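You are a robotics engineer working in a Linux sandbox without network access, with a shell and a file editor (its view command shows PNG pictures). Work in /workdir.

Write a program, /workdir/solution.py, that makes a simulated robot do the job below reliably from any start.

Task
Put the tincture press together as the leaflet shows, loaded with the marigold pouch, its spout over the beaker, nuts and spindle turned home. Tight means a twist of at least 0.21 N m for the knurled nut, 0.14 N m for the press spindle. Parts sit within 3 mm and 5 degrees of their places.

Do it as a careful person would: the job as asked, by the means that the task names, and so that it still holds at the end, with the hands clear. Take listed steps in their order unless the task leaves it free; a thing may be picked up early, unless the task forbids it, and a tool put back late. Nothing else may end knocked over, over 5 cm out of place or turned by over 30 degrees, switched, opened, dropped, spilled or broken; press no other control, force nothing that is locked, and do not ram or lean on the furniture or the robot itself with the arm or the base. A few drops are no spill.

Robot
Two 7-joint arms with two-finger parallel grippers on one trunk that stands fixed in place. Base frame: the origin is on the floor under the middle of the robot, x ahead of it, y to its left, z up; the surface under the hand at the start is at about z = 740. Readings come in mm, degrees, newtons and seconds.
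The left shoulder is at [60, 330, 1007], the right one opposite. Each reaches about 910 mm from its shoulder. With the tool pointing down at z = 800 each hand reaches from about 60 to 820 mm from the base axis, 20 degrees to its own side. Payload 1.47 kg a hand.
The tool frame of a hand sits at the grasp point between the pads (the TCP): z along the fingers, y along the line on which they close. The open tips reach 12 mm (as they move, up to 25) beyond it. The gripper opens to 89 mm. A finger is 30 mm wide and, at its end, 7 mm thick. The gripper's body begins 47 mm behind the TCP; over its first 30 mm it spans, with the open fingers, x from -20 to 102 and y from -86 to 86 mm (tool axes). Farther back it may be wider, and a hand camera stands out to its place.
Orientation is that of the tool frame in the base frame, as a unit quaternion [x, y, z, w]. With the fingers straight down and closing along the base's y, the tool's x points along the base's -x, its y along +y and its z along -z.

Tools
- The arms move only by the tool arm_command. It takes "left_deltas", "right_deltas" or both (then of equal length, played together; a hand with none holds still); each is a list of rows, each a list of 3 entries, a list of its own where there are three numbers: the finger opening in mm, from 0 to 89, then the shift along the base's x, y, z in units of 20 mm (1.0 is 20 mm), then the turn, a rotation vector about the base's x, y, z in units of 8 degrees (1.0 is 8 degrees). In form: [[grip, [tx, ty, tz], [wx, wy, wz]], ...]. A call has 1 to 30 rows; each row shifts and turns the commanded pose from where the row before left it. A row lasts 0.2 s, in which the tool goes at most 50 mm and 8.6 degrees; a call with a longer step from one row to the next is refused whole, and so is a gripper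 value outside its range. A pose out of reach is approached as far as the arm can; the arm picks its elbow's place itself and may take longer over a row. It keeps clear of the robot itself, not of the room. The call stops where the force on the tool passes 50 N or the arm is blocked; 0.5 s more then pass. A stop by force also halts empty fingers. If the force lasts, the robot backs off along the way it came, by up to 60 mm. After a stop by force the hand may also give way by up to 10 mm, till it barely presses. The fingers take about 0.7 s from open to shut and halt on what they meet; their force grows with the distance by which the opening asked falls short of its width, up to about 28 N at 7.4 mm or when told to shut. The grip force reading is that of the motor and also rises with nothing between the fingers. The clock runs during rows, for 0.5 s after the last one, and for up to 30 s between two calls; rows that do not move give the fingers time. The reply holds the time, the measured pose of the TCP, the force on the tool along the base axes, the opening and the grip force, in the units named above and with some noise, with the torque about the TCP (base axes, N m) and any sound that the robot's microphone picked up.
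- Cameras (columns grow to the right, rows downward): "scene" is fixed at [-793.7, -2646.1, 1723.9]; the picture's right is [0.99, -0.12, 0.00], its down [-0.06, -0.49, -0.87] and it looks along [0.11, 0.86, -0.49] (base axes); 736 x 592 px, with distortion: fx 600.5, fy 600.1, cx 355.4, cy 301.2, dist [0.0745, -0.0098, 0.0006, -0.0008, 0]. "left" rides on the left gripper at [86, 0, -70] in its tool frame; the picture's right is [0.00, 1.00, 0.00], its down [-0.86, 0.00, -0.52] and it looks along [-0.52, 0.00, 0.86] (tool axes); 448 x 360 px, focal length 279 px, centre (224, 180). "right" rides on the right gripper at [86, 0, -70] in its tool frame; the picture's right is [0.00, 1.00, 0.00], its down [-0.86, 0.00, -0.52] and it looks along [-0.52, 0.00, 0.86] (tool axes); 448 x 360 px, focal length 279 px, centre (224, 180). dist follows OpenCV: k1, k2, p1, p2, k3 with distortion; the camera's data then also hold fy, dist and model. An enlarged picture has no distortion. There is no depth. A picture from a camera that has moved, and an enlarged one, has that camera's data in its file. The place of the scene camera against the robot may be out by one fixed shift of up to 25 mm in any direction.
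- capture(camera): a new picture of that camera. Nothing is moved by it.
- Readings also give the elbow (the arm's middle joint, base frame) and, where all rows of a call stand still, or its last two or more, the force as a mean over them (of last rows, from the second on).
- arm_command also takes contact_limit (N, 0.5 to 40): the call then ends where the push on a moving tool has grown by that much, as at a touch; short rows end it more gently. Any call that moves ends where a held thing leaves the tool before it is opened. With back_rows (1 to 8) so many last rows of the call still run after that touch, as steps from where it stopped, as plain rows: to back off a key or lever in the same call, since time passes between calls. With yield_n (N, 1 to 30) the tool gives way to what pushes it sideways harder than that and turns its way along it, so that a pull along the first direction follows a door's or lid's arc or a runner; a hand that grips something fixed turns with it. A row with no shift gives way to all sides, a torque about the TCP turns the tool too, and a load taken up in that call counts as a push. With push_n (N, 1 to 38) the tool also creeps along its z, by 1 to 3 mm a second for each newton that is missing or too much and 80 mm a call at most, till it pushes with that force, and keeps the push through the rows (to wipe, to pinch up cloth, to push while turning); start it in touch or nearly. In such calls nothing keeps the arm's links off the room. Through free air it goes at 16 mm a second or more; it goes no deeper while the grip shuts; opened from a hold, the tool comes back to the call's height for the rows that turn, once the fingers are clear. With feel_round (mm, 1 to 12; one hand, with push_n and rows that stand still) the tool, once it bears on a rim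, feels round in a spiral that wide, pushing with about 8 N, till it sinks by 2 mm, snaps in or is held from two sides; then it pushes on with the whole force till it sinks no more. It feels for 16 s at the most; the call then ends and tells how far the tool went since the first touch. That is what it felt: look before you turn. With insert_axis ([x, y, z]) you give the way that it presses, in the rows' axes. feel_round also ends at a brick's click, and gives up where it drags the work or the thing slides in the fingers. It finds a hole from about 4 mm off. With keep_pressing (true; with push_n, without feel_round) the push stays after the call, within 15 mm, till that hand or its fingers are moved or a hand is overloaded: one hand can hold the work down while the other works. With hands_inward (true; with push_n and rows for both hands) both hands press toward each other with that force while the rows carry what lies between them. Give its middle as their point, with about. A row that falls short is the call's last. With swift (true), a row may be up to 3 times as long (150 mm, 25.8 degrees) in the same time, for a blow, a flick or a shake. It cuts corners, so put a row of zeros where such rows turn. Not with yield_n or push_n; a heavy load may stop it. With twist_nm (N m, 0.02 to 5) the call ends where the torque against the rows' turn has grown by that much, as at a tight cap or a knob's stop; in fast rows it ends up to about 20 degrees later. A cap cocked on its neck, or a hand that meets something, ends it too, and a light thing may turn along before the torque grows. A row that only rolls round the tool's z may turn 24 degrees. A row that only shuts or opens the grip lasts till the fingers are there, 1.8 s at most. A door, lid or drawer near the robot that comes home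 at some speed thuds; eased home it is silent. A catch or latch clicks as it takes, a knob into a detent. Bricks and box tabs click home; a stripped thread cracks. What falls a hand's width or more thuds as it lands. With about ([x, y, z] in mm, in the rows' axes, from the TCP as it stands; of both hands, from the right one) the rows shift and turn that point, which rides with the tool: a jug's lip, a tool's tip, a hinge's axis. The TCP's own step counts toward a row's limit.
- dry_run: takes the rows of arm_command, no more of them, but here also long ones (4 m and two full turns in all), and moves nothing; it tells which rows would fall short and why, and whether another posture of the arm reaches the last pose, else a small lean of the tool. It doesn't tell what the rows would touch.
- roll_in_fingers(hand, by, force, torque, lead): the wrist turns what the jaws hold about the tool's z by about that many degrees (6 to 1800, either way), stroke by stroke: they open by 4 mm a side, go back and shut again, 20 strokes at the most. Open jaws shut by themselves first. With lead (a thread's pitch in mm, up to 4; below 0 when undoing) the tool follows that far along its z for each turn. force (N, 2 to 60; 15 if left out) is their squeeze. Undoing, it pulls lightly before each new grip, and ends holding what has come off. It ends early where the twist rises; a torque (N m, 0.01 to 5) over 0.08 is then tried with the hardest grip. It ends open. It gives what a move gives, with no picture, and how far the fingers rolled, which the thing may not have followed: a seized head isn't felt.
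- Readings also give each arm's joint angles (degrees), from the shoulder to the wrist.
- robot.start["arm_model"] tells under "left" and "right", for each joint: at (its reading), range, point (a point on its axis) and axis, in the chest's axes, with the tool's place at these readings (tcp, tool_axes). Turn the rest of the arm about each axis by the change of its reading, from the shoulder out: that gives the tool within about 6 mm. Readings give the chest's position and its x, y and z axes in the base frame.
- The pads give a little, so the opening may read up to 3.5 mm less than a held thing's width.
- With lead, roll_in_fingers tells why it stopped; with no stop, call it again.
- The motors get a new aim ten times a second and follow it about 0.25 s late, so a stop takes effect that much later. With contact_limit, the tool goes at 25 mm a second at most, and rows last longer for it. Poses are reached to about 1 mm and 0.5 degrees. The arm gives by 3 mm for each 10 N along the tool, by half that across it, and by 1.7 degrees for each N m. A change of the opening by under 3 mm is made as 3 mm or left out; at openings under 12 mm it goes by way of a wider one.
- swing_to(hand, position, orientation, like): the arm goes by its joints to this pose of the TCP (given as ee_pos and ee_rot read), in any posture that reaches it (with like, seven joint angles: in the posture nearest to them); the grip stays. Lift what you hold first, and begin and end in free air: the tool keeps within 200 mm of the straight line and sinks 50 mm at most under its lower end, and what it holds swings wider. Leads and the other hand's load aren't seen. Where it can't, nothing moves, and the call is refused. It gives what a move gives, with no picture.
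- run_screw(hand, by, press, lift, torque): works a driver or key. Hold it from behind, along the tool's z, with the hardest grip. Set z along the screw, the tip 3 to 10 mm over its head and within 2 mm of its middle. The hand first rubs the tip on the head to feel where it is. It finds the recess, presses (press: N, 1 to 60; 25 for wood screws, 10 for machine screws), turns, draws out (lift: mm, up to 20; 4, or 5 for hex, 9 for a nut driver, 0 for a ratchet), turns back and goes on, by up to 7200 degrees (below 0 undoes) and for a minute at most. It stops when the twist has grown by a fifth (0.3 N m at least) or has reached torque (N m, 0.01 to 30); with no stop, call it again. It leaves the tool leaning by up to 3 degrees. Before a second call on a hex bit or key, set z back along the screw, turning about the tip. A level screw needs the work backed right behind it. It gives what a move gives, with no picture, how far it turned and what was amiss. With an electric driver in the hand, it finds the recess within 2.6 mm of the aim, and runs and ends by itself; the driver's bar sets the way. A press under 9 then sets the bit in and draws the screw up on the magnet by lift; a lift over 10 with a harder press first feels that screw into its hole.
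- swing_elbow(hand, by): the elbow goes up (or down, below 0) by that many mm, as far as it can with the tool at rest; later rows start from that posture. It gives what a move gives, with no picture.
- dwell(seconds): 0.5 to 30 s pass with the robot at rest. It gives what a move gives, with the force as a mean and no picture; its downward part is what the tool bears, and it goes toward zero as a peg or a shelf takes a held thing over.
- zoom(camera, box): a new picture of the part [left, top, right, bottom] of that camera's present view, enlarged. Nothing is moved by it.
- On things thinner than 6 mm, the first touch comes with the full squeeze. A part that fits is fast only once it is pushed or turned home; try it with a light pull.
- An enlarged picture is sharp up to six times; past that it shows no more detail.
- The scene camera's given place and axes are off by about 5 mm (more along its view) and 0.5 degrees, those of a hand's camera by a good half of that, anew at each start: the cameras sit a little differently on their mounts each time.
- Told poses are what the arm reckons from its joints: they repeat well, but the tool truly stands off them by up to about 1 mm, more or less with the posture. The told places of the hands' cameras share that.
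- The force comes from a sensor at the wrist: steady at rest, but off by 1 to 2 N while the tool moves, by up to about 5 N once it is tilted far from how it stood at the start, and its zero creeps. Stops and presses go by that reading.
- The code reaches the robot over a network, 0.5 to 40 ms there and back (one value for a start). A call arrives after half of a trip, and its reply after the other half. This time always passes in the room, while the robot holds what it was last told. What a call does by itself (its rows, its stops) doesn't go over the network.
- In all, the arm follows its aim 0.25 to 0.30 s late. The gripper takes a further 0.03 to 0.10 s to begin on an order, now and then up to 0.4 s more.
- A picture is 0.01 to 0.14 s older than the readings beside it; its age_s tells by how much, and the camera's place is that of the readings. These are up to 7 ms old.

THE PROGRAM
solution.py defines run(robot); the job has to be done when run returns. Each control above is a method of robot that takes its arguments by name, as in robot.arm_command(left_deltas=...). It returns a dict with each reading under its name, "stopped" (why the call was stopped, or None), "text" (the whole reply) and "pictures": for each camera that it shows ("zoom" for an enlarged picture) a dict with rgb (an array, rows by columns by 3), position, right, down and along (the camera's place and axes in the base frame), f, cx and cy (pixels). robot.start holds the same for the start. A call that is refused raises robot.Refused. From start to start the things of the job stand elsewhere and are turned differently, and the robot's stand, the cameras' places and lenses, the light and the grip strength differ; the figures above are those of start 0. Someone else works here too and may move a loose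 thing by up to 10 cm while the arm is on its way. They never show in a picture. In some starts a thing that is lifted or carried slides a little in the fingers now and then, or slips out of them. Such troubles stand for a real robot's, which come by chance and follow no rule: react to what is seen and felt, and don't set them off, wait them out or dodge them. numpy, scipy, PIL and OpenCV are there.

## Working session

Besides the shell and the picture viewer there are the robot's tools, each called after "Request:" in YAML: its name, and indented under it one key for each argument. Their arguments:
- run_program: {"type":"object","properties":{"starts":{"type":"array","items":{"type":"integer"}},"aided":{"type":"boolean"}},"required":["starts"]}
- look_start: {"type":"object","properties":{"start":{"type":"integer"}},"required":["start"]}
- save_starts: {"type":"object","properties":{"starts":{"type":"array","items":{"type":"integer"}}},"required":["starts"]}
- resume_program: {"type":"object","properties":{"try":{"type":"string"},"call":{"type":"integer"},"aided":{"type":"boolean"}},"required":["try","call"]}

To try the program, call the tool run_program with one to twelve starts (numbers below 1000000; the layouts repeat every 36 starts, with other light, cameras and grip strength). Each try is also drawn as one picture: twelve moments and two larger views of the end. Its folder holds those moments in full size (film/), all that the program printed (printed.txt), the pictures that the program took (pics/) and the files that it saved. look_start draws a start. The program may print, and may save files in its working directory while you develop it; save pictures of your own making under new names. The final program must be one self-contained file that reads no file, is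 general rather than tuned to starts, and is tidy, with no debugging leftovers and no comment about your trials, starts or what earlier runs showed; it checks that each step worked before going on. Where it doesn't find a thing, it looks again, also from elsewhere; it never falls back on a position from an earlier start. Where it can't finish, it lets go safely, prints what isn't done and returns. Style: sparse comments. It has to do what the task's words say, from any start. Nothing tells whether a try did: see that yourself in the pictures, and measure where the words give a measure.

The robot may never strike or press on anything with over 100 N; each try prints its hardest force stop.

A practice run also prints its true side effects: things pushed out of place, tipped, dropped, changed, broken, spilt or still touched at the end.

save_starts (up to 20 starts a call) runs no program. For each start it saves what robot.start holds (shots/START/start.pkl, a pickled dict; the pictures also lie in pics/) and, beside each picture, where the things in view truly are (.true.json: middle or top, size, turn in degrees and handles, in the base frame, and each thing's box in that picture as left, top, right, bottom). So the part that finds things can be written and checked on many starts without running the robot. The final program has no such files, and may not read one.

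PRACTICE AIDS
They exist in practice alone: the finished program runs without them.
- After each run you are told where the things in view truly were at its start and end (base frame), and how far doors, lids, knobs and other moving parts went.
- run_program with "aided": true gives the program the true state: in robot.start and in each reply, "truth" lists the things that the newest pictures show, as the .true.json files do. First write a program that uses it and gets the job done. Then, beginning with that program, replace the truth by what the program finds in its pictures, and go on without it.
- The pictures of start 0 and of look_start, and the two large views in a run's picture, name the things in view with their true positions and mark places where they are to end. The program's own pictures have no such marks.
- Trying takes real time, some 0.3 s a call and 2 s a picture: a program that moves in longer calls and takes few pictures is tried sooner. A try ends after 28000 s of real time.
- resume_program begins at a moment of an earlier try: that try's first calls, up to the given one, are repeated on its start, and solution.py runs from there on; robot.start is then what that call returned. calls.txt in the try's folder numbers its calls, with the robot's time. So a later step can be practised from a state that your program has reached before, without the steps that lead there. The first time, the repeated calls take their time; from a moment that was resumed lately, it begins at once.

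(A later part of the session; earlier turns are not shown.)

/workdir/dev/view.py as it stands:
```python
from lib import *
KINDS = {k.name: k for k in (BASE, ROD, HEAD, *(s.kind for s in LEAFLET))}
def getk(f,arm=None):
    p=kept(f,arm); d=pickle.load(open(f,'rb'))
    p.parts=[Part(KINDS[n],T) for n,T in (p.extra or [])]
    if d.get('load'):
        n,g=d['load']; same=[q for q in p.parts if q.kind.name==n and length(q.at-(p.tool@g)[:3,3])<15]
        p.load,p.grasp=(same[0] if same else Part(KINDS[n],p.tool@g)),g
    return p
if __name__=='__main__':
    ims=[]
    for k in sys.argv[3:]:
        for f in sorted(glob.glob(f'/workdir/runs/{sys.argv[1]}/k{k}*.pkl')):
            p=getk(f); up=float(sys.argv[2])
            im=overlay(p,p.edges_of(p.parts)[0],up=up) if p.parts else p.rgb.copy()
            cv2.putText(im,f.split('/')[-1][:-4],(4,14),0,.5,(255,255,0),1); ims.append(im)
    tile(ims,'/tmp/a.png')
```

```bash
cd /workdir && cat src/h_job.py src/i_run.py
```

```text
# ---------------------------------------------------------------- the job

HOVER = 65


def stood_back(tool):
    """The pose from which the camera looks nearly straight down on what was under the fingers."""
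    return pose(-50 * heading(yaw_of(tool))) @ tool


class Thread:
    """A threaded part on its way home: where its axis is felt, how far it has to go and how hard it turns."""

    def __init__(self, step, part, home):
        self.step, self.part, self.pivot = step, part, np.array([*part.at[:2], home])
        self.to_go = self.length = step.sink / step.pitch * 360
        self.twists, self.passes, self.best = [], 0, 0.0

    def place(self, angle, ahead=0):
        """The part's pose, turned clockwise by angle, once it has gone on by so many more degrees."""
        return pose(self.pivot + max(self.to_go - ahead, 0) * self.step.pitch / 360 * UP, -angle * UP)

    def done(self):
        # The pads slip over a knurl, and each slow pass draws it up a little more; the margin asked shrinks with them.
        return self.best > self.step.tight * max(1.3 - 0.04 * self.passes, 1) or self.passes > 24

    def feel(self, twist):
        self.twists.append(twist)
        self.best = max(self.best, np.mean(self.twists[-4:]))
        if sum(twist < 0.1 for twist in self.twists) > 9 or len(self.twists) > 90:
            self.passes += max(self.twists) > 0.15
            self.twists = []

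    def stroke(self, arm, sweep):
        """Turns the gripped part clockwise, giving way to side forces and creeping wherever the twist rises."""
        hold, first = inverse(self.place(0)) @ arm.aim, yaw_of(arm.aim)
        angle, slack = 0.0, np.zeros(3)
        for _ in range(600):
            push = arm.force - arm.free_force
            twist = (arm.torque - arm.free_torque + np.cross(arm.tool[:3, 3] - self.pivot, push) / 1000)[2]
            log("  turn", self.to_go, angle, push, round(twist, 3), self.best, self.passes, arm.gap, self.pivot[:2], arm.tool[2, 3], bool(arm.stopped))  # DEV
            if self.twists:
                self.feel(twist)
            else:
                ahead, across = heading(yaw_of(arm.aim)), heading(yaw_of(arm.aim) + 90)
                self.pivot += 0.08 * (push @ across) * across
                slack += apply(spin(angle), 0.08 * (push @ ahead) * ahead)
            rate, rows = (0.6, 1) if self.twists else (8, 9) if self.to_go > 200 else (1.2, 30)
            steps = [step for step in rate * np.arange(1, rows + 1) if angle + step < sweep + 0.1]
            if self.done() or not steps:
                break
            poses = [self.place(angle + step, step) @ pose(slack) @ hold for step in steps]
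            if self.twists:
                arm.play(poses * 3)
            elif not arm.play(poses, twist_nm=0.1):
                self.twists = [0.0] * 4
            gone = wrap(first - angle - yaw_of(arm.aim))
            self.to_go, angle = self.to_go - gone, angle + gone
        self.twists, self.part.place = [], self.place(0)
        arm.grip(self.step.kind.width + 10)


class Job(Bench):
    def __init__(self, robot):
        super().__init__(robot)
        self.thread = None
        self.taps = itertools.cycle(sorted((tap for tap in grid(span(2, 1), span(2, 1)) if tap.sum() % 2 == 0), key=length)[1:])

    def onto(self, step):
        return next(part for part in self.press if part.kind is step.onto)

    def seat(self, step):
        return self.onto(step).place @ pose(step.seat)

    def rise(self, step):
        """How far above its seat a part is brought in."""
        return max(step.depth + 25, TABLE + ROD_TOP + 20 - self.seat(step)[2, 3])

    def guides(self, step):
        """The parts that lead the step's part to its seat."""
        if step.onto is not BASE or step.kind is BEAKER:
            return [self.onto(step)]
        return [rod for rod in self.press[1:3] if length((rod.place - self.seat(step))[:2, 3]) < 100]

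    def plan(self, step):
        """The part to take and how to carry it to its seat, or to a place from which it can be carried there."""
        kind, grips, options = step.kind, grips_of(step.kind), []
        for part in [part for part in self.loose if part.kind is kind]:
            prisms = self.prisms(but=part)
            sources = [Station(self.arms, kind, grip, part.place, prisms) for grip in grips]
            target = Station(self.arms, kind, grips[0], self.seat(step), prisms, 9, self.rise(step))
            carry = best_carry(sources[0], target)
            options.append((carry.cost, part, carry, True))
            for place in self.free_places(part) if carry.cost > 120 and not kind.rack else []:
                between = [Station(self.arms, kind, grip, place, prisms) for grip in grips]
                carry = min(map(best_carry, sources, between), key=lambda carry: carry.cost)
                options.append((carry.cost + best_carry(between[0], target).cost + 40, part, carry, False))
        if not options:
            raise Lost(f"no {kind.name} was found")
        cost, part, carry, direct = min(options, key=lambda option: option[0])
        log("PLAN", kind.name, "direct" if direct else "RELAY", cost, carry.arm.hand, carry.width, tool_angles(carry.source @ carry.hold), tool_angles(carry.target @ carry.hold), carry.source[:3, 3], carry.target[:3, 3])  # DEV
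        if np.isinf(cost):
            raise Trouble(f"no arm can bring the {kind.name} to its place")
        return part, carry, direct

    def free_places(self, part):
        """Places on the bare table where the part could stand, not far from its way to the press."""
        prisms, underside = self.prisms(but=part), part.shape.underside()
        spots = self.free_table[self.free_table[:, 3] > length(underside[:, :2]).max() + 15, :3]
        spots = spots[np.argsort(length(spots - (part.at + self.press[0].at) / 2 + (100, 0, 0)))]
        places = (pose(spots)[:, None] @ spin(np.arange(0, part.kind.period or 1, 45))).reshape(-1, 4, 4)
        free = (place for place in places if gaps(as_balls(apply(place, underside)), prisms).min() > 25)
        return list(itertools.islice(free, 0, 240, 3))

    def follow_press(self, pictures):
        """Makes sure that the press still stands where it did; returns the little by which the pictures shift it."""
        frame = [Part(part.kind, part.place) for part in self.press[:3]]
        score = locate(frame, pictures, self.press[3:] + self.loose)
        log("frame", score, vec(inverse(self.press[0].place) @ frame[0].place)); keep(pictures[0], "frame", frame + self.press[3:])  # DEV
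        if score < 0.2:
            raise Lost("the press is not where it was")
        return frame[0].place @ inverse(self.press[0].place)

    def measure_seat(self, step, carry):
        """Goes through the carry's last stretch with the hand empty; returns the seat as that hand sees it."""
        arm, guides, radius = carry.arm, self.guides(step), max(step.kind.radius + 6, 16)
        over, entry = raised(carry.target, self.rise(step)) @ carry.hold, raised(self.seat(step), step.depth)
        turn, marks = inverse(self.seat(step)) @ carry.target, [apply(entry, grid((-radius, radius), (-radius, radius), (-20, 10)))]
        stands = [stood_back(over)]
        if len(guides) > 1:
            marks = [apply(rod.place, grid((-12, 12), (-12, 12), (ROD_TOP - 20, ROD_TOP + 10))) for rod in guides]
            stands = [stood_back(pose((rod.at - over[:3, 3]) * (1, 1, 0)) @ over) for rod in guides]
        wholes, pictures = [], []
        for stand in stands:
            self.go(arm, stand, afresh=not pictures)
            arm.grip(step.kind.width + 9)
            wholes.append(arm.capture())
            pictures += [arm.close_up(mark) for mark in marks]
        shift = self.follow_press(wholes + pictures)
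        for part in self.press:
            part.place = shift @ part.place
        self.go(arm, raised(self.seat(step) @ turn, step.depth + 25) @ carry.hold)
        pictures += [arm.close_up(mark) for mark in marks]
        seen, others = [Part(guide.kind, guide.place) for guide in guides], [part for part in self.parts() if part not in guides]
        score = min(locate([part], pictures, others, sag=1) for part in seen)
        before, after = (np.array([part.at for part in parts]) for parts in (guides, seen))
        swing = wrap(bearing(after[-1] - after[0]) - bearing(before[-1] - before[0]))
        seat = pose((after - before).mean(0)) @ self.seat(step) @ spin(swing) @ turn
        if step.onto is HEAD:
            seat = seen[0].place @ turn
        log("seat", score, vec(inverse(self.seat(step)) @ seat @ inverse(turn)), seat[:3, 3], length(after[-1] - after[0]), off(seen[0])); [keep(p, "seat", seen + others) for p in pictures]  # DEV
        if score < 0.2:
            raise Lost(f"the seat of the {step.kind.name} is not where it was")
        return seat

    def take(self, part, carry):
        """Grips the part and lifts it; False if it stands so far off that the hold should be chosen anew."""
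        arm, hold, kind, others = carry.arm, carry.hold, part.kind, self.parts(but=part)
        part.place, planned = carry.source, carry.source[:3, 3]
        self.go(arm, raised(part.place @ hold, HOVER), afresh=True)
        arm.grip(carry.width + PLAY)
        pictures = [arm.close_up(part.outline(12))]
        score = locate([part], pictures, others, 9)
        log("hover", kind.name, score, part.at - planned, off(part)); keep(pictures[0], "hover", part)  # DEV
        if score < 0.3:
            raise Lost(f"the {kind.name} is not where it was")
        if length(part.at - planned) > 7:
            return False
        arm.move([raised(part.place @ hold, 45)])
        if arm.probe(-45, 3.5, (0, 3)):
            if arm.tool[2, 3] > (part.place @ hold)[2, 3] + 2:
                raise Lost(f"something is in the way at the {kind.name}")
            arm.move([raised(arm.aim, 1)])
        pictures.append(arm.close_up(part.outline(5)))
        seen = Part(kind, part.place)
        score = locate([seen], pictures[1:], others, 3)
        log("low", score, seen.at - part.at, off(seen)); keep(pictures[1], "low", seen)  # DEV
        if score < 0.25 or length(seen.at - part.at) > 3:
            raise Lost(f"the {kind.name} is not where it was")
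        refine([part], pictures, others, (1, 1, 1, 0, 0, bool(kind.period)), (1.5, 1, 0.6, 0.5))
        arm.grip(kind.squeeze)
        grasp = inverse(hold)
        grasp[::2, 3] = apply(inverse(arm.tool), part.at)[::2]
        log("grip", arm.gap, self.robot.last[arm.hand + "_grasp_force"], arm.force, "grasp", (grasp - inverse(hold))[:3, 3], "y", apply(inverse(arm.tool), part.at)[1] - grasp[1, 3])  # DEV
        if not arm.holds(carry.width):
            arm.grip(carry.width + PLAY)
            raise Lost(f"the fingers missed the {kind.name}")
        self.loose.remove(part)
        arm.load, arm.width, arm.grasp, arm.source = part, carry.width, grasp, part.place
        if arm.probe(kind.lift, 12):
            raise Trouble(f"the {kind.name} is stuck")
        self.check_load(arm)
        return True

    def check_load(self, arm):
        if locate_load(arm, [arm.close_up(arm.load.outline(8))]) < 0.25:
            raise Trouble(f"the {arm.load.kind.name} sits askew in the fingers")

    def let_go(self, arm):
        part, arm.load = arm.load, None
        # Eased off by steps, the pouch drops straight down.
        for play in {POUCH: (-5, -2, 1, 9), PAN: (15,)}.get(part.kind, (9,)):
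            arm.grip(arm.width + play)
        return part

    def set_down(self, arm, place):
        """Stands the load on the table or in its rack."""
        kind = arm.load.kind
        self.go(arm, raised(place, kind.lift) @ inverse(arm.grasp))
        locate_load(arm, [arm.close_up(arm.load.outline(8))])
        if kind.rack:
            self.insert(arm, place, kind.rack.prisms(place)[:, -1].max() - place[2, 3])
        else:
            arm.move([raised(place, 25) @ inverse(arm.grasp)])
            arm.probe(-31, 3, (0, 12))
        part = self.let_go(arm)
        part.place = place
        self.loose.append(part)
        arm.move([raised(arm.aim, 45)])

    def mount(self, arm, step, seat):
        """Carries the load to the press and brings it down on its seat."""
        def over_seat(height):
            return raised(seat, height) @ inverse(arm.grasp)

        self.go(arm, stood_back(over_seat(self.rise(step))))
        self.follow_press([arm.capture()])
        self.check_load(arm)
        self.go(arm, over_seat(self.rise(step)))
        if self.rise(step) > step.depth + 25:
            if arm.probe(step.depth + 25 - self.rise(step), 5):
                raise Trouble(f"something is in the way of the {step.kind.name}")
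            self.check_load(arm)
        self.insert(arm, seat, step.depth)

    def insert(self, arm, seat, depth):
        """Brings the load down on the seat; where it stands on a rim or jams, it tries again a little to the side."""
        first = arm.grasp
        for tap in itertools.chain([(0, 0)], itertools.islice(self.taps, 12)):
            arm.settle(pose((*tap, depth + 5)) @ seat @ inverse(arm.grasp), apply(arm.grasp, (0, 0, 0)))
            arm.tare()
            log("  entry", tap, vec(inverse(raised(seat, depth + 5)) @ arm.load.place), off(arm.load))  # DEV
            if self.lower(arm, seat, depth):
                return
            if arm.probe(seat[2, 3] + depth + 15 - arm.load.at[2], 12):
                break
            self.check_load(arm)
            if length(turn_between(first, arm.grasp)) > 5:
                break
        raise Trouble(f"the {arm.load.kind.name} did not go down to its seat")

    def lower(self, arm, seat, depth):
        """Lowers the load, giving way where it rubs; False if it does not reach the seat."""
        def height():
            return arm.load.at[2] - seat[2, 3]

        # A part that spans both rods swings in the fingers before a touch is felt, so it is watched on the way.
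        watched = arm.load.kind in (PAN, BAR)
        stops, limit, given, stalls = [depth - 5, depth - 15] * watched + [-3], 3.0, np.zeros(3), 0
        for _ in range(18):
            before = height()
            way = next(stop for stop in stops if stop < before - 2) - before
            touched = arm.probe(way, limit - (watched and before > depth - 3), (max(before - depth + 4, 2), 7 * (before + way < 0)))
            log("  down", height(), touched, arm.force - arm.free_force, (arm.load.at - seat[:3, 3])[:2])  # DEV
            if height() < 5.5:
                return True
            stalls, on_rim = (stalls + 1) * (before - height() < 2), height() > depth - 2.5 - 2 * watched
            arm.play([raised(arm.aim, -touched)] * 3)
            push = arm.force - arm.free_force
            log("  stall", height(), push, arm.torque - arm.free_torque)  # DEV
            if watched:
                locate_load(arm, [arm.close_up(arm.load.outline(8))])
            if stalls > 3 or (watched and lean_of(arm.load.place) > 2.5):
                break
            if length(push[:2]) > max(1.2, 0.5 * push[2]) and length(given) < 3:
                aside = np.round(unit(push * (1, 1, 0)))
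                given += aside
                arm.play([pose(aside + UP) @ arm.aim] * 2)
            elif push[2] > 0.6 and on_rim:
                break
            elif push[2] > 0.6 and touched:
                limit = min(limit + 1.5, 4.5 if watched else 9)
                arm.play([raised(arm.aim, 2)] * 2)
        return False

    def leave(self, arm, step, seat):
        """Opens, rises and checks that the part sits where it should, if need be from a second side."""
        part, home, pictures = self.let_go(arm), raised(seat, -step.sink), []
        arm.move(list(arm.within_reach(np.array([raised(arm.aim, height) for height in (30, HOVER)]))))
        for stand in (None, stood_back(raised(arm.aim, 40))):
            if stand is not None:
                self.go(arm, stand)
            part.place = home
            pictures.append(arm.close_up(part.outline(8)))
            score = locate([part], pictures, self.parts(), 3, len(pictures) - 1)
            log("LEFT", part.kind.name, score, vec(inverse(home) @ part.place), off(part)); keep(pictures[-1], "left", [part, *self.press])  # DEV
            if score > 0.3 and length(part.at - home[:3, 3]) < 4.5:
                return self.press.append(part)
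        raise Lost(f"the {part.kind.name} does not sit in its place")

    def fit(self, step):
        """Puts the step's part in its place; a threaded one stays in the hand."""
        if step.onto is HEAD:
            self.find_head()
        for _ in range(6):
            part, carry, direct = self.plan(step)
            seat = self.measure_seat(step, carry) if direct else None
            if not self.take(part, carry):
                continue
            if direct:
                self.mount(carry.arm, step, seat)
                return None if step.pitch else self.leave(carry.arm, step, seat)
            self.set_down(carry.arm, carry.target)
        raise Trouble(f"the {step.kind.name} could not be taken")

    def start_thread(self, arm, step):
        """Gives the part that has just been set on its thread a first turn before letting go of it."""
        part, arm.load = arm.load, None
        self.thread = Thread(step, part, self.seat(step)[2, 3] - step.sink)
        tools = np.array([turned(arm.aim, -angle * UP, part.at) for angle in range(10, 190, 10)])
        free = np.isfinite(strain(arm, tools, part.kind.width + 10, self.prisms(), 35))
        self.press.append(part)
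        self.thread.stroke(arm, 10 * np.argmin([*free, False]))
        arm.move([raised(arm.aim, 35)])

    def screw(self, step):
        """Turns the part that was fitted last clockwise, stroke by stroke, till it is tight."""
        for arm in self.arms:
            if arm.load:
                self.start_thread(arm, step)
        thread, part, kind = self.thread, self.press[-1], step.kind
        arm, start, sweep = best_stroke(self.arms, Part(kind, pose(thread.pivot)), self.prisms(but=part))
        hold = pose(-thread.pivot) @ start
        self.go(arm, raised(thread.place(0) @ hold, 35), afresh=True)
        arm.grip(kind.width + 10)
        seen, pictures = Part(kind, thread.place(0)), [arm.close_up(part.outline(12))]
        score, first = locate([seen], pictures, self.parts(but=part), 6), 0
        lean = seen.at - thread.place(0)[:3, 3]
        log("SCREW", arm.hand, tool_angles(start), sweep, score, lean, off(seen)); keep(pictures[0], "screw", [seen, *self.press[:-1]])  # DEV
        if score < 0.25:
            raise Trouble(f"the {kind.name} does not sit on its thread")
        if length(lean) < 3.5:
            thread.pivot += lean
        else:
            # Fingers that close along the lean set it upright.
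            first = min(range(0, sweep, 10), key=lambda angle: abs(lean @ heading(yaw_of(start) - angle)))
            arm.grip(kind.width + 20)
        self.go(arm, raised(thread.place(first) @ hold, 30))
        if arm.probe(-30, 4):
            raise Trouble(f"the fingers can't get round the {kind.name}")
        for _ in range(120):
            arm.tare()
            arm.grip(0)
            if not arm.holds(kind.width):
                raise Trouble(f"the fingers missed the {kind.name}")
            thread.stroke(arm, sweep - first)
            if thread.done():
                log("TIGHT", kind.name, thread.best, thread.passes, thread.to_go)  # DEV
                return arm.move([raised(arm.aim, 35)])
            if thread.to_go < -600 and not thread.passes:
                thread.to_go = thread.length
                break
            back, first = (yaw_of(start) - yaw_of(arm.aim) + 30) % 360 - 30, 0
            arm.move([thread.place(angle) @ hold for angle in np.linspace(back, 0, 2 + int(abs(back) / 8.3))[1:]])
        raise Trouble(f"the {kind.name} does not get tight")

    def find_head(self):
        """Measures how the square on top of the spindle is turned."""
        self.press = [part for part in self.press if part.kind is not HEAD]
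        spindle = next(part for part in self.press if part.kind is SPINDLE)
        head, arm, pictures = Part(HEAD, raised(spindle.place, 99)), min(self.arms, key=lambda arm: arm.aim[2, 3]), []
        out = bearing(head.at - arm.shoulder)
        for yaw in (out - 70, out + 70):
            self.go(arm, tool_pose(head.at + 75 * UP - 25 * heading(yaw), yaw, 15))
            pictures.append(arm.close_up(head.outline(12)))
        locate([spindle], pictures, self.parts(), sag=1)
        head.place = raised(spindle.place, 99)
        face(head, pictures, 0.4)
        refine([head], pictures, self.parts(), (0.3, 0.3, 0.3, 0, 0, 3), (0.8, 0.5, 0.4))
        log("HEAD", rating([head], pictures, self.parts()), yaw_of(head.place), off(spindle)); [keep(p, "head", [spindle, head]) for p in pictures]  # DEV
        self.press.append(head)

    def withdraw(self, arm):
        """Frees a hand: it rises slowly till it is clear, and puts back what it holds."""
        if not arm.load:
            arm.grip(max(arm.opening, arm.gap + 8 * (arm.opening < arm.gap - 1)))
        lowest = arm.load.at[2] if arm.load else arm.tool[2, 3] - 25
        at_press = length((arm.tool[:3, 3] - self.press[0].at)[:2]) < 130
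        if arm.probe(max(0, (TABLE + ROD_TOP + 20 if at_press else TABLE + 60) - lowest), 12) and arm.load:
            self.loose.append(self.let_go(arm))
            return self.withdraw(arm)
        if arm.load:
            self.set_down(arm, arm.source)

    def persist(self, action, step):
        """Does the action; after trouble it frees the hands, looks anew if need be, and begins again."""
        trouble = None
        for _ in range(6):
            try:
                if trouble:
                    for arm in self.arms:
                        self.withdraw(arm)
                    if isinstance(trouble, Lost):
                        self.survey()
                return action(step)
            except (Trouble, self.robot.Refused) as new:
                log("TROUBLE", repr(new), [a.tool[:3, 3] for a in self.arms], truth_of(step.kind))  # DEV
                trouble = new
        raise trouble

    def clear_hands(self):
        for arm in self.arms:
            try:
                if self.press:
                    self.withdraw(arm)
                self.park(arm)
            except (Trouble, self.robot.Refused) as trouble:
                print(f"The {arm.hand} hand is not put away: {trouble}")


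def run(robot):
    job, steps = Job(robot), list(LEAFLET)
    try:
        job.get_ready()
        while steps:
            job.persist(job.fit, steps[0])
            if steps[0].pitch:
                job.persist(job.screw, steps[0])
            del steps[0]
        print("The press is put together.")
    except (Trouble, robot.Refused) as trouble:
        print(f"Stopped: {trouble}. Not done: {', '.join(step.kind.name for step in steps)}.")
    finally:
        job.clear_hands()
```

```bash
cd /workdir && cat dev/hook.py dev/go.py dev/t15.py dev/t10.py dev/L.sh; ls runs | tail -40
```

```text
# ---- development hooks
import pickle as _pk, time as _tm
_LOG = open('log.txt', 'w'); _T0 = _tm.time(); _CLOCK = [0.0]; _N = [0]
np.set_printoptions(suppress=True, precision=2, linewidth=200)
def log(*a):
    print(f'[{_N[0]} {_CLOCK[0]:.0f}s rt{_tm.time() - _T0:.0f}]', *[round(float(x), 2) if isinstance(x, (float, np.floating)) else x for x in a], file=_LOG, flush=True)
LIMIT = 4500
class Spy:
    def __init__(s, robot): s.robot = robot; s.start = robot.start; s.Refused = robot.Refused; s.truth = robot.start.get('truth'); s.last = robot.start; _SPY.append(s); s.fill()
    def fill(s):
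        if 'left' in s.start.get('pictures', {}) and 'arm_model' in s.start: return
        old = _pk.load(open('/workdir/shots/0/start.pkl', 'rb'))
        s.start = {**{k: v for k, v in old.items() if k != 'pictures'}, **s.start, 'pictures': {h: s.capture(camera=h)['pictures'][h] for h in ('left', 'right')}}
    def __getattr__(s, name):
        def call(**kw):
            if _tm.time() - _T0 > LIMIT: raise RuntimeError('dev time limit')
            r = getattr(s.robot, name)(**kw); _N[0] += 1
            if 'clock' in r: _CLOCK[0] = r['clock']
            if r.get('truth'):
                s.truth = r['truth']
                for t in s.truth:
                    if t['tilt'] > 9 and t['name'] != 'leaflet': _ODD[t['name']] = (t['centre'], t['tilt'], t['yaw'])
            if 'left_elbow' in r: s.last = r
            if 'out of reach' in r['text']: log('REACH', [l for l in r['text'].split('\n') if 'out of reach' in l])
            if r.get('stopped') and 'as much as was asked' not in r['stopped']: log('STOP', r['stopped'][:110])
            for l in r['text'].split('\n'):
                if 'sound' in l or 'heard' in l or 'microphone' in l: log('SOUND', l)
            return r
        return call
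_K = [0]; _ODD = {}
def odd_things():
    d = dict(_ODD); _ODD.clear(); return d
def truth_of(kind): return [(t["centre"], t["tilt"]) for t in _SPY[-1].truth or [] if kind.name in t["name"]]
def keep(p, tag, extra=None):
    _K[0] += 1
    if isinstance(extra, Part): extra = [extra]
    if isinstance(extra, list): extra = [(q.kind.name, q.place) for q in extra]
    _pk.dump(dict(png=cv2.imencode('.png', p.rgb)[1], f=p.f, centre=p.centre, told=p.tool @ p.arm.camera, tool=p.tool, gap=p.gap0, hand=p.arm.hand,
                  mount=p.arm.mount, camera=p.arm.camera, extra=extra, tint=p.arm.table_tint, load=p.load and (p.load.kind.name, p.grasp)), open(f'k{_K[0]:03d}_{_N[0]}_{tag}.pkl', 'wb'))
_pinit = Picture.__init__
def _pi(s, data, arm): _pinit(s, data, arm); s.gap0 = arm.gap
Picture.__init__ = _pi
def vec(T): return np.r_[T[:3, 3], Rotation.from_matrix(T[:3, :3]).as_rotvec(degrees=True)]
_SPY = []
def off(part):
    L = [t for t in _SPY[-1].truth or [] if part.kind.name in t['name']]
    if not L: return ''
    t = min(L, key=lambda t: length(np.array(t['centre'][:2]) - part.at[:2]))
    at = np.array([*t['centre'][:2], t['foot_top_z'][0]]); yaw = t['yaw'] + 90 * (part.kind in (PAN, BAR))
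    if part.kind is PAN: at = at + 10.3 * heading(yaw)
    return f"ERR {(part.at - at).round(1)} yaw {wrap(yaw_of(part.place) - yaw, part.kind.period) if part.kind.period else yaw:.1f} tilt {t['tilt']}/{lean_of(part.place):.1f} true {at.round(1)}"
def save_state(job, tag):
    S = dict(press=[(p.kind.name, p.place) for p in job.press], loose=[(p.kind.name, p.place) for p in job.loose], fixtures=job.fixtures, free_table=job.free_table, surveys=job.surveys,
             arms=[dict(mount=a.mount, table_tint=a.table_tint, camera=a.camera, focal=a.focal, frame=a.frame, aim=a.aim, opening=a.opening, shoulder=a.shoulder, grasp=a.grasp, width=a.width, source=a.source, load=a.load and a.load.kind.name) for a in job.arms])
    _pk.dump(S, open(f'state_{tag}_{_N[0]}.pkl', 'wb'))
KINDS = {k.name: k for k in (BASE, ROD, HEAD, *(s.kind for s in LEAFLET))}
def load_state(job, f):
    S = _pk.load(open(f, 'rb'))
    job.press, job.loose = ([Part(KINDS[n], T) for n, T in S[k]] for k in ('press', 'loose'))
    job.fixtures, job.free_table, job.surveys = S['fixtures'], S['free_table'], S['surveys']
    for a, d in zip(job.arms, S['arms']):
        a.__dict__.update(d)
        if a.load: a.load = Part(KINDS[a.load], a.tool @ a.grasp)
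import traceback
def run(robot):
    job = Job(Spy(robot))
    try:
        if RESUME: load_state(job, RESUME)
        else: job.get_ready()
        for k, step in enumerate(LEAFLET):
            if not FIRST <= k < STEPS: continue
            if not (RESUME and k == FIRST and SCREW_ONLY):
                save_state(job, k)
                job.persist(job.fit, step)
            if step.pitch:
                save_state(job, f'{k}s')
                job.persist(job.screw, step)
        save_state(job, STEPS)
        for arm in job.arms: job.park(arm)
    except Exception:
        log('FAIL', traceback.format_exc())
    import resource; log('done', resource.getrusage(0).ru_maxrss // 1024, 'MB', _tm.process_time(), 's cpu')
STEPS = 13; FIRST = 0; RESUME = None; SCREW_ONLY = False
from view import *
def mask(p):
    H,W=p.rgb.shape[:2]; px=grid(np.arange(0,W,3),np.arange(0,H,3))
    flat=(px-p.centre)/p.f; pts=p.eye+np.c_[flat,np.ones(len(flat))]@p.camera[:3,:3].T*250
    b=inverse(p.tool); return pts[p.fingers.hides(apply(b,pts),apply(b,p.eye),.8)]
if __name__=='__main__':
    ims=[]
    for f in sys.argv[1:]:
        p=getk(glob.glob('/workdir/runs/'+f)[0]); im=overlay(p,mask(p),col=(255,0,0),up=2)
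        ims.append(overlay(p,p.edges_of(p.parts)[0],up=2,im=im))
    cv2.imwrite('/tmp/a.png',np.vstack([np.hstack(ims[:2]),np.hstack(ims[2:])])[...,::-1])
from lib import *
import types
KINDS = {k.name: k for k in (BASE, ROD, HEAD, *(s.kind for s in LEAFLET))}
def load(f, s=0):
    job=Job(types.SimpleNamespace(start=pickle.load(open(f'/workdir/shots/{s}/start.pkl','rb'))))
    S=pickle.load(open(glob.glob(f)[0],'rb'))
    job.press, job.loose = ([Part(KINDS[n], T) for n, T in S[k]] for k in ('press', 'loose'))
    job.fixtures, job.free_table, job.surveys = S['fixtures'], S['free_table'], S['surveys']
    for a, d in zip(job.arms, S['arms']): a.__dict__.update(d)
    return job
if __name__=='__main__':
    job=load('/workdir/runs/036_start119/state_10_*')
    F=job.fixtures; print(F[(F[:,1]<-120)&(F[:,1]>-330)&(F[:,0]>800)][:,[0,1,3,4,7]]@np.eye(5)-0)
    print([(round(f[0]-f[3]),round(f[1]),round(f[7])) for f in F[6:] if f[7]<900 and f[7]!=860])
#!/bin/bash
# L.sh RUN FROMCALL TOCALL [grep pattern]
sed -E 's/ +/ /g; s/ rt[0-9]+//; s/\[ /[/g; s/ \]/]/g' /workdir/runs/$1/log.txt | awk -v a=$2 -v b=$3 '{n=substr($1,2)+0; if (n>=a && n<=b) print}' | grep -E "${4:-.}" | cut -c1-${W:-150}
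027_start0
028_start0
029_start72
029_start73
029_start75
029_start76
029_start77
029_start78
030_start75
031_start75
032_start75
033_start75
034_start75
034_start77
034_start78
035_start75
035_start77
035_start78
036_start110
036_start115
036_start116
036_start118
036_start119
036_start126
036_start130
036_start141
037_start115
037_start118
037_start119
037_start126
037_start76
037_start77
038_start118
038_start130
039_start110
039_start116
039_start118
039_start130
039_start141
039_start72
```

```bash
cd /workdir/dev && cat view.py lib.py && ls ../runs/039_start110 | head -80 && W=220 ./L.sh 039_start110 130 170 | head -80
```

```text
from lib import *
KINDS = {k.name: k for k in (BASE, ROD, HEAD, *(s.kind for s in LEAFLET))}
def getk(f,arm=None):
    p=kept(f,arm); d=pickle.load(open(f,'rb'))
    p.parts=[Part(KINDS[n],T) for n,T in (p.extra or [])]
    if d.get('load'):
        n,g=d['load']; same=[q for q in p.parts if q.kind.name==n and length(q.at-(p.tool@g)[:3,3])<15]
        p.load,p.grasp=(same[0] if same else Part(KINDS[n],p.tool@g)),g
    return p
if __name__=='__main__':
    ims=[]
    for k in sys.argv[3:]:
        for f in sorted(glob.glob(f'/workdir/runs/{sys.argv[1]}/k{k}*.pkl')):
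            p=getk(f); up=float(sys.argv[2])
            im=overlay(p,p.edges_of(p.parts)[0],up=up) if p.parts else p.rgb.copy()
            cv2.putText(im,f.split('/')[-1][:-4],(4,14),0,.5,(255,255,0),1); ims.append(im)
    tile(ims,'/tmp/a.png')
import glob,pickle,sys
sys.path.insert(0,'/workdir/dev')
for _f in sorted(glob.glob('/workdir/src/*.py')): exec(compile(open(_f).read(),_f,'exec'))
from rect import tile
def log(*a): pass
def keep(*a): pass
def off(p): return ""
np.set_printoptions(suppress=True,precision=2,linewidth=170)
def loadpic(f,mount=None):
    d=pickle.load(open(f,'rb')); T=np.eye(4); T[:3,:3]=Rotation.from_quat(d['ee_rot']).as_matrix(); T[:3,3]=d['ee_pos']
    return Picture(d,T,d['gap'],mount)
def overlay(pic,pts,col=(0,255,255),up=2,im=None,gamma=0.7):
    if im is None: im=cv2.resize((255*(pic.rgb/255.)**gamma).astype(np.uint8),None,fx=up,fy=up,interpolation=cv2.INTER_CUBIC)
    for u,v in pic.project(pts): cv2.circle(im,(int(((u+.5)*up-.5)*8),int(((v+.5)*up-.5)*8)),8,col,-1,cv2.LINE_AA,3)
    return im
def loadmosaic(f,mount=None):
    d=pickle.load(open(f,'rb')); T=np.eye(4); T[:3,:3]=Rotation.from_quat(d['ee_rot']).as_matrix(); T[:3,3]=d['ee_pos']
    d['rgb']=np.vstack([np.hstack([cv2.imdecode(t['rgb'],1) for t in r]) for r in d['tiles']])
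    return Picture(d,T,d['gap'],mount)
class FakeArm:
    def __init__(s,hand='left'): s.hand=hand; s.mount=np.eye(4); s.table_tint=np.zeros(2); s.tool=np.eye(4); s.gap=89; s.load=s.grasp=None
def kept(f,arm=None):
    d=pickle.load(open(f,'rb'))
    if arm is None: arm=FakeArm(d['hand']); arm.mount=d['mount']; arm.table_tint=d['tint']
    arm.camera=inverse(d['tool'])@d['told']; arm.gap=d['gap']; t=d['told']; arm.tool=d['tool']
    p=Picture(dict(rgb=cv2.imdecode(d['png'],1),f=d['f'],cx=d['centre'][0]+.5,cy=d['centre'][1]+.5,right=t[:3,0],down=t[:3,1],along=t[:3,2],position=t[:3,3]),arm)
    p.gap0=d['gap']; p.extra=d.get('extra'); return p
def vec(T): return np.r_[T[:3,3],Rotation.from_matrix(T[:3,:3]).as_rotvec(degrees=True)]
calls.txt
film
film.png
k001_107_hover.pkl
k002_110_low.pkl
k003_113_load.pkl
k004_116_load.pkl
k005_134_frame.pkl
k006_138_seat.pkl
k007_138_seat.pkl
k008_138_seat.pkl
k009_138_seat.pkl
k010_138_seat.pkl
k011_138_seat.pkl
k012_142_hover.pkl
k013_145_low.pkl
k014_148_load.pkl
k015_151_frame.pkl
k016_152_load.pkl
k017_159_load.pkl
k018_162_load.pkl
k019_165_load.pkl
k020_168_load.pkl
k021_173_load.pkl
k022_177_load.pkl
k023_181_load.pkl
k024_184_load.pkl
k025_187_load.pkl
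k026_192_load.pkl
k027_195_load.pkl
k028_198_load.pkl
k029_203_load.pkl
k030_206_load.pkl
k031_210_load.pkl
k032_213_load.pkl
k033_218_load.pkl
k034_221_load.pkl
k035_224_load.pkl
k036_227_load.pkl
k037_231_load.pkl
k038_236_load.pkl
k039_240_load.pkl
k040_244_load.pkl
k041_247_load.pkl
k042_250_load.pkl
k043_255_load.pkl
k044_258_load.pkl
k045_261_load.pkl
k046_266_load.pkl
k047_268_load.pkl
k048_273_load.pkl
k049_277_load.pkl
k050_279_load.pkl
k051_284_load.pkl
k052_288_load.pkl
k053_291_load.pkl
k054_294_load.pkl
k055_299_load.pkl
k056_303_load.pkl
k057_307_load.pkl
k058_310_load.pkl
k059_315_load.pkl
k060_318_load.pkl
k061_321_load.pkl
k062_326_load.pkl
k063_329_load.pkl
k064_333_load.pkl
k065_337_load.pkl
k066_341_load.pkl
k067_343_load.pkl
k068_348_load.pkl
k069_364_frame.pkl
k070_368_seat.pkl
k071_368_seat.pkl
k072_368_seat.pkl
k073_368_seat.pkl
k074_368_seat.pkl
k075_368_seat.pkl
k076_372_hover.pkl
k077_375_low.pkl
[134 120s] frame 0.64 [0.36 0.59 0. 0. 0. -0.13]
[138 122s] seat 0.68 [0.04 -0.11 0.27 0. 0. 0.1] [708.35 -29.76 798.79] 144.2 
[142 126s] hover juice pan 0.81 [1.66 0.29 0.] ERR [2.4 0.5 0.] yaw 0.5 tilt 0/0.0 true [579.3 179.8 740.]
[145 131s] low 0.63 [-0.19 -0.47 0.] ERR [2.2 0. 0.] yaw 0.4 tilt 0/0.0 true [579.3 179.8 740.]
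[146 132s] grip 5.6 27.5 [0.11 0.19 -0.14] grasp [0.54 0. -1.31] y -0.32
[148 134s] load juice pan 0.55 0.55 0.55 [0.52 -0.18 0.07 -0.06 -0. -1.82] ERR [1.7 0.4 1.4] yaw -0.4 tilt 0/0.2 true [580.3 179.6 785.]
[151 138s] frame 0.61 [0.33 -0.14 0. 0. 0. -0.1]
[152 138s] load juice pan 0.6 0.6 0.6 [-0.05 -0.05 -0.05 0.09 0.01 0.09] ERR [1.1 0. 1.9] yaw -0.1 tilt 1/0.4 true [729.3 -74. 975.]
[156 143s] ENTRY (0, 0) [-0.25 -0.22 -0.33 -0.02 0.18 -0.02] ERR [1.8 0. 1.9] yaw -0.1 tilt 0/0.2 true [706.3 -30. 955.]
[157 145s] down 39.77 False [-0.13 -0.11 0.04] [-0.35 -0.32]
[158 146s] stall 39.97 [-0.04 -0.1 0.14] [0.03 0.02 0.01]
[159 146s] load juice pan 0.61 0.61 0.61 [-0.03 -0.02 -0.03 0.13 -0.04 0.06] ERR [1.7 0. 2.] yaw -0.0 tilt 0/0.3 true [706.3 -30. 945.]
[160 148s] down 30.46 False [-0.03 -0.01 0.44] [0.1 -0.17]
[161 149s] stall 30.03 [0.03 -0.1 0.26] [-0.01 0.06 0.]
[162 149s] load juice pan 0.61 0.61 0.61 [-0.03 -0.02 0.02 0.08 0.08 -0.01] ERR [2. 0.1 2.2] yaw -0.1 tilt 0/0.4 true [706.3 -30. 935.]
[163 151s] down 18.78 True [-0.13 -0.21 0.04] [-0.15 -0.85]
[164 152s] stall 18.28 [0.11 0.08 0.11] [0.02 0.02 0.]
[165 152s] load juice pan 0.61 0.61 0.61 [0.35 0.06 0.02 0.06 0.34 0.06] ERR [1.6 0.7 3.4] yaw 0.0 tilt 1/0.5 true [706.3 -31. 922.]
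[166 155s] down -3.04 False [-0.13 0.09 0.34] [0.03 -0.42]
[166 155s] RESULT (0, 0) True [-0.23 0.2 -0.21 -0.47 0.02 0.11]
[168 159s] load juice pan 0.59 0.59 0.59 [0.29 0.26 0.04 0.04 0.04 0.08] ERR [1.2 -0. 4.4] yaw 0.1 tilt 1/0.6 true [706.3 -30. 962.]
[170 162s] ENTRY (1, 0) [1.19 -0.13 0.01 -0.14 0.25 0.17] ERR [0.2 1.1 4.2] yaw 0.1 tilt 1/0.3 true [709.3 -31. 953.]
```

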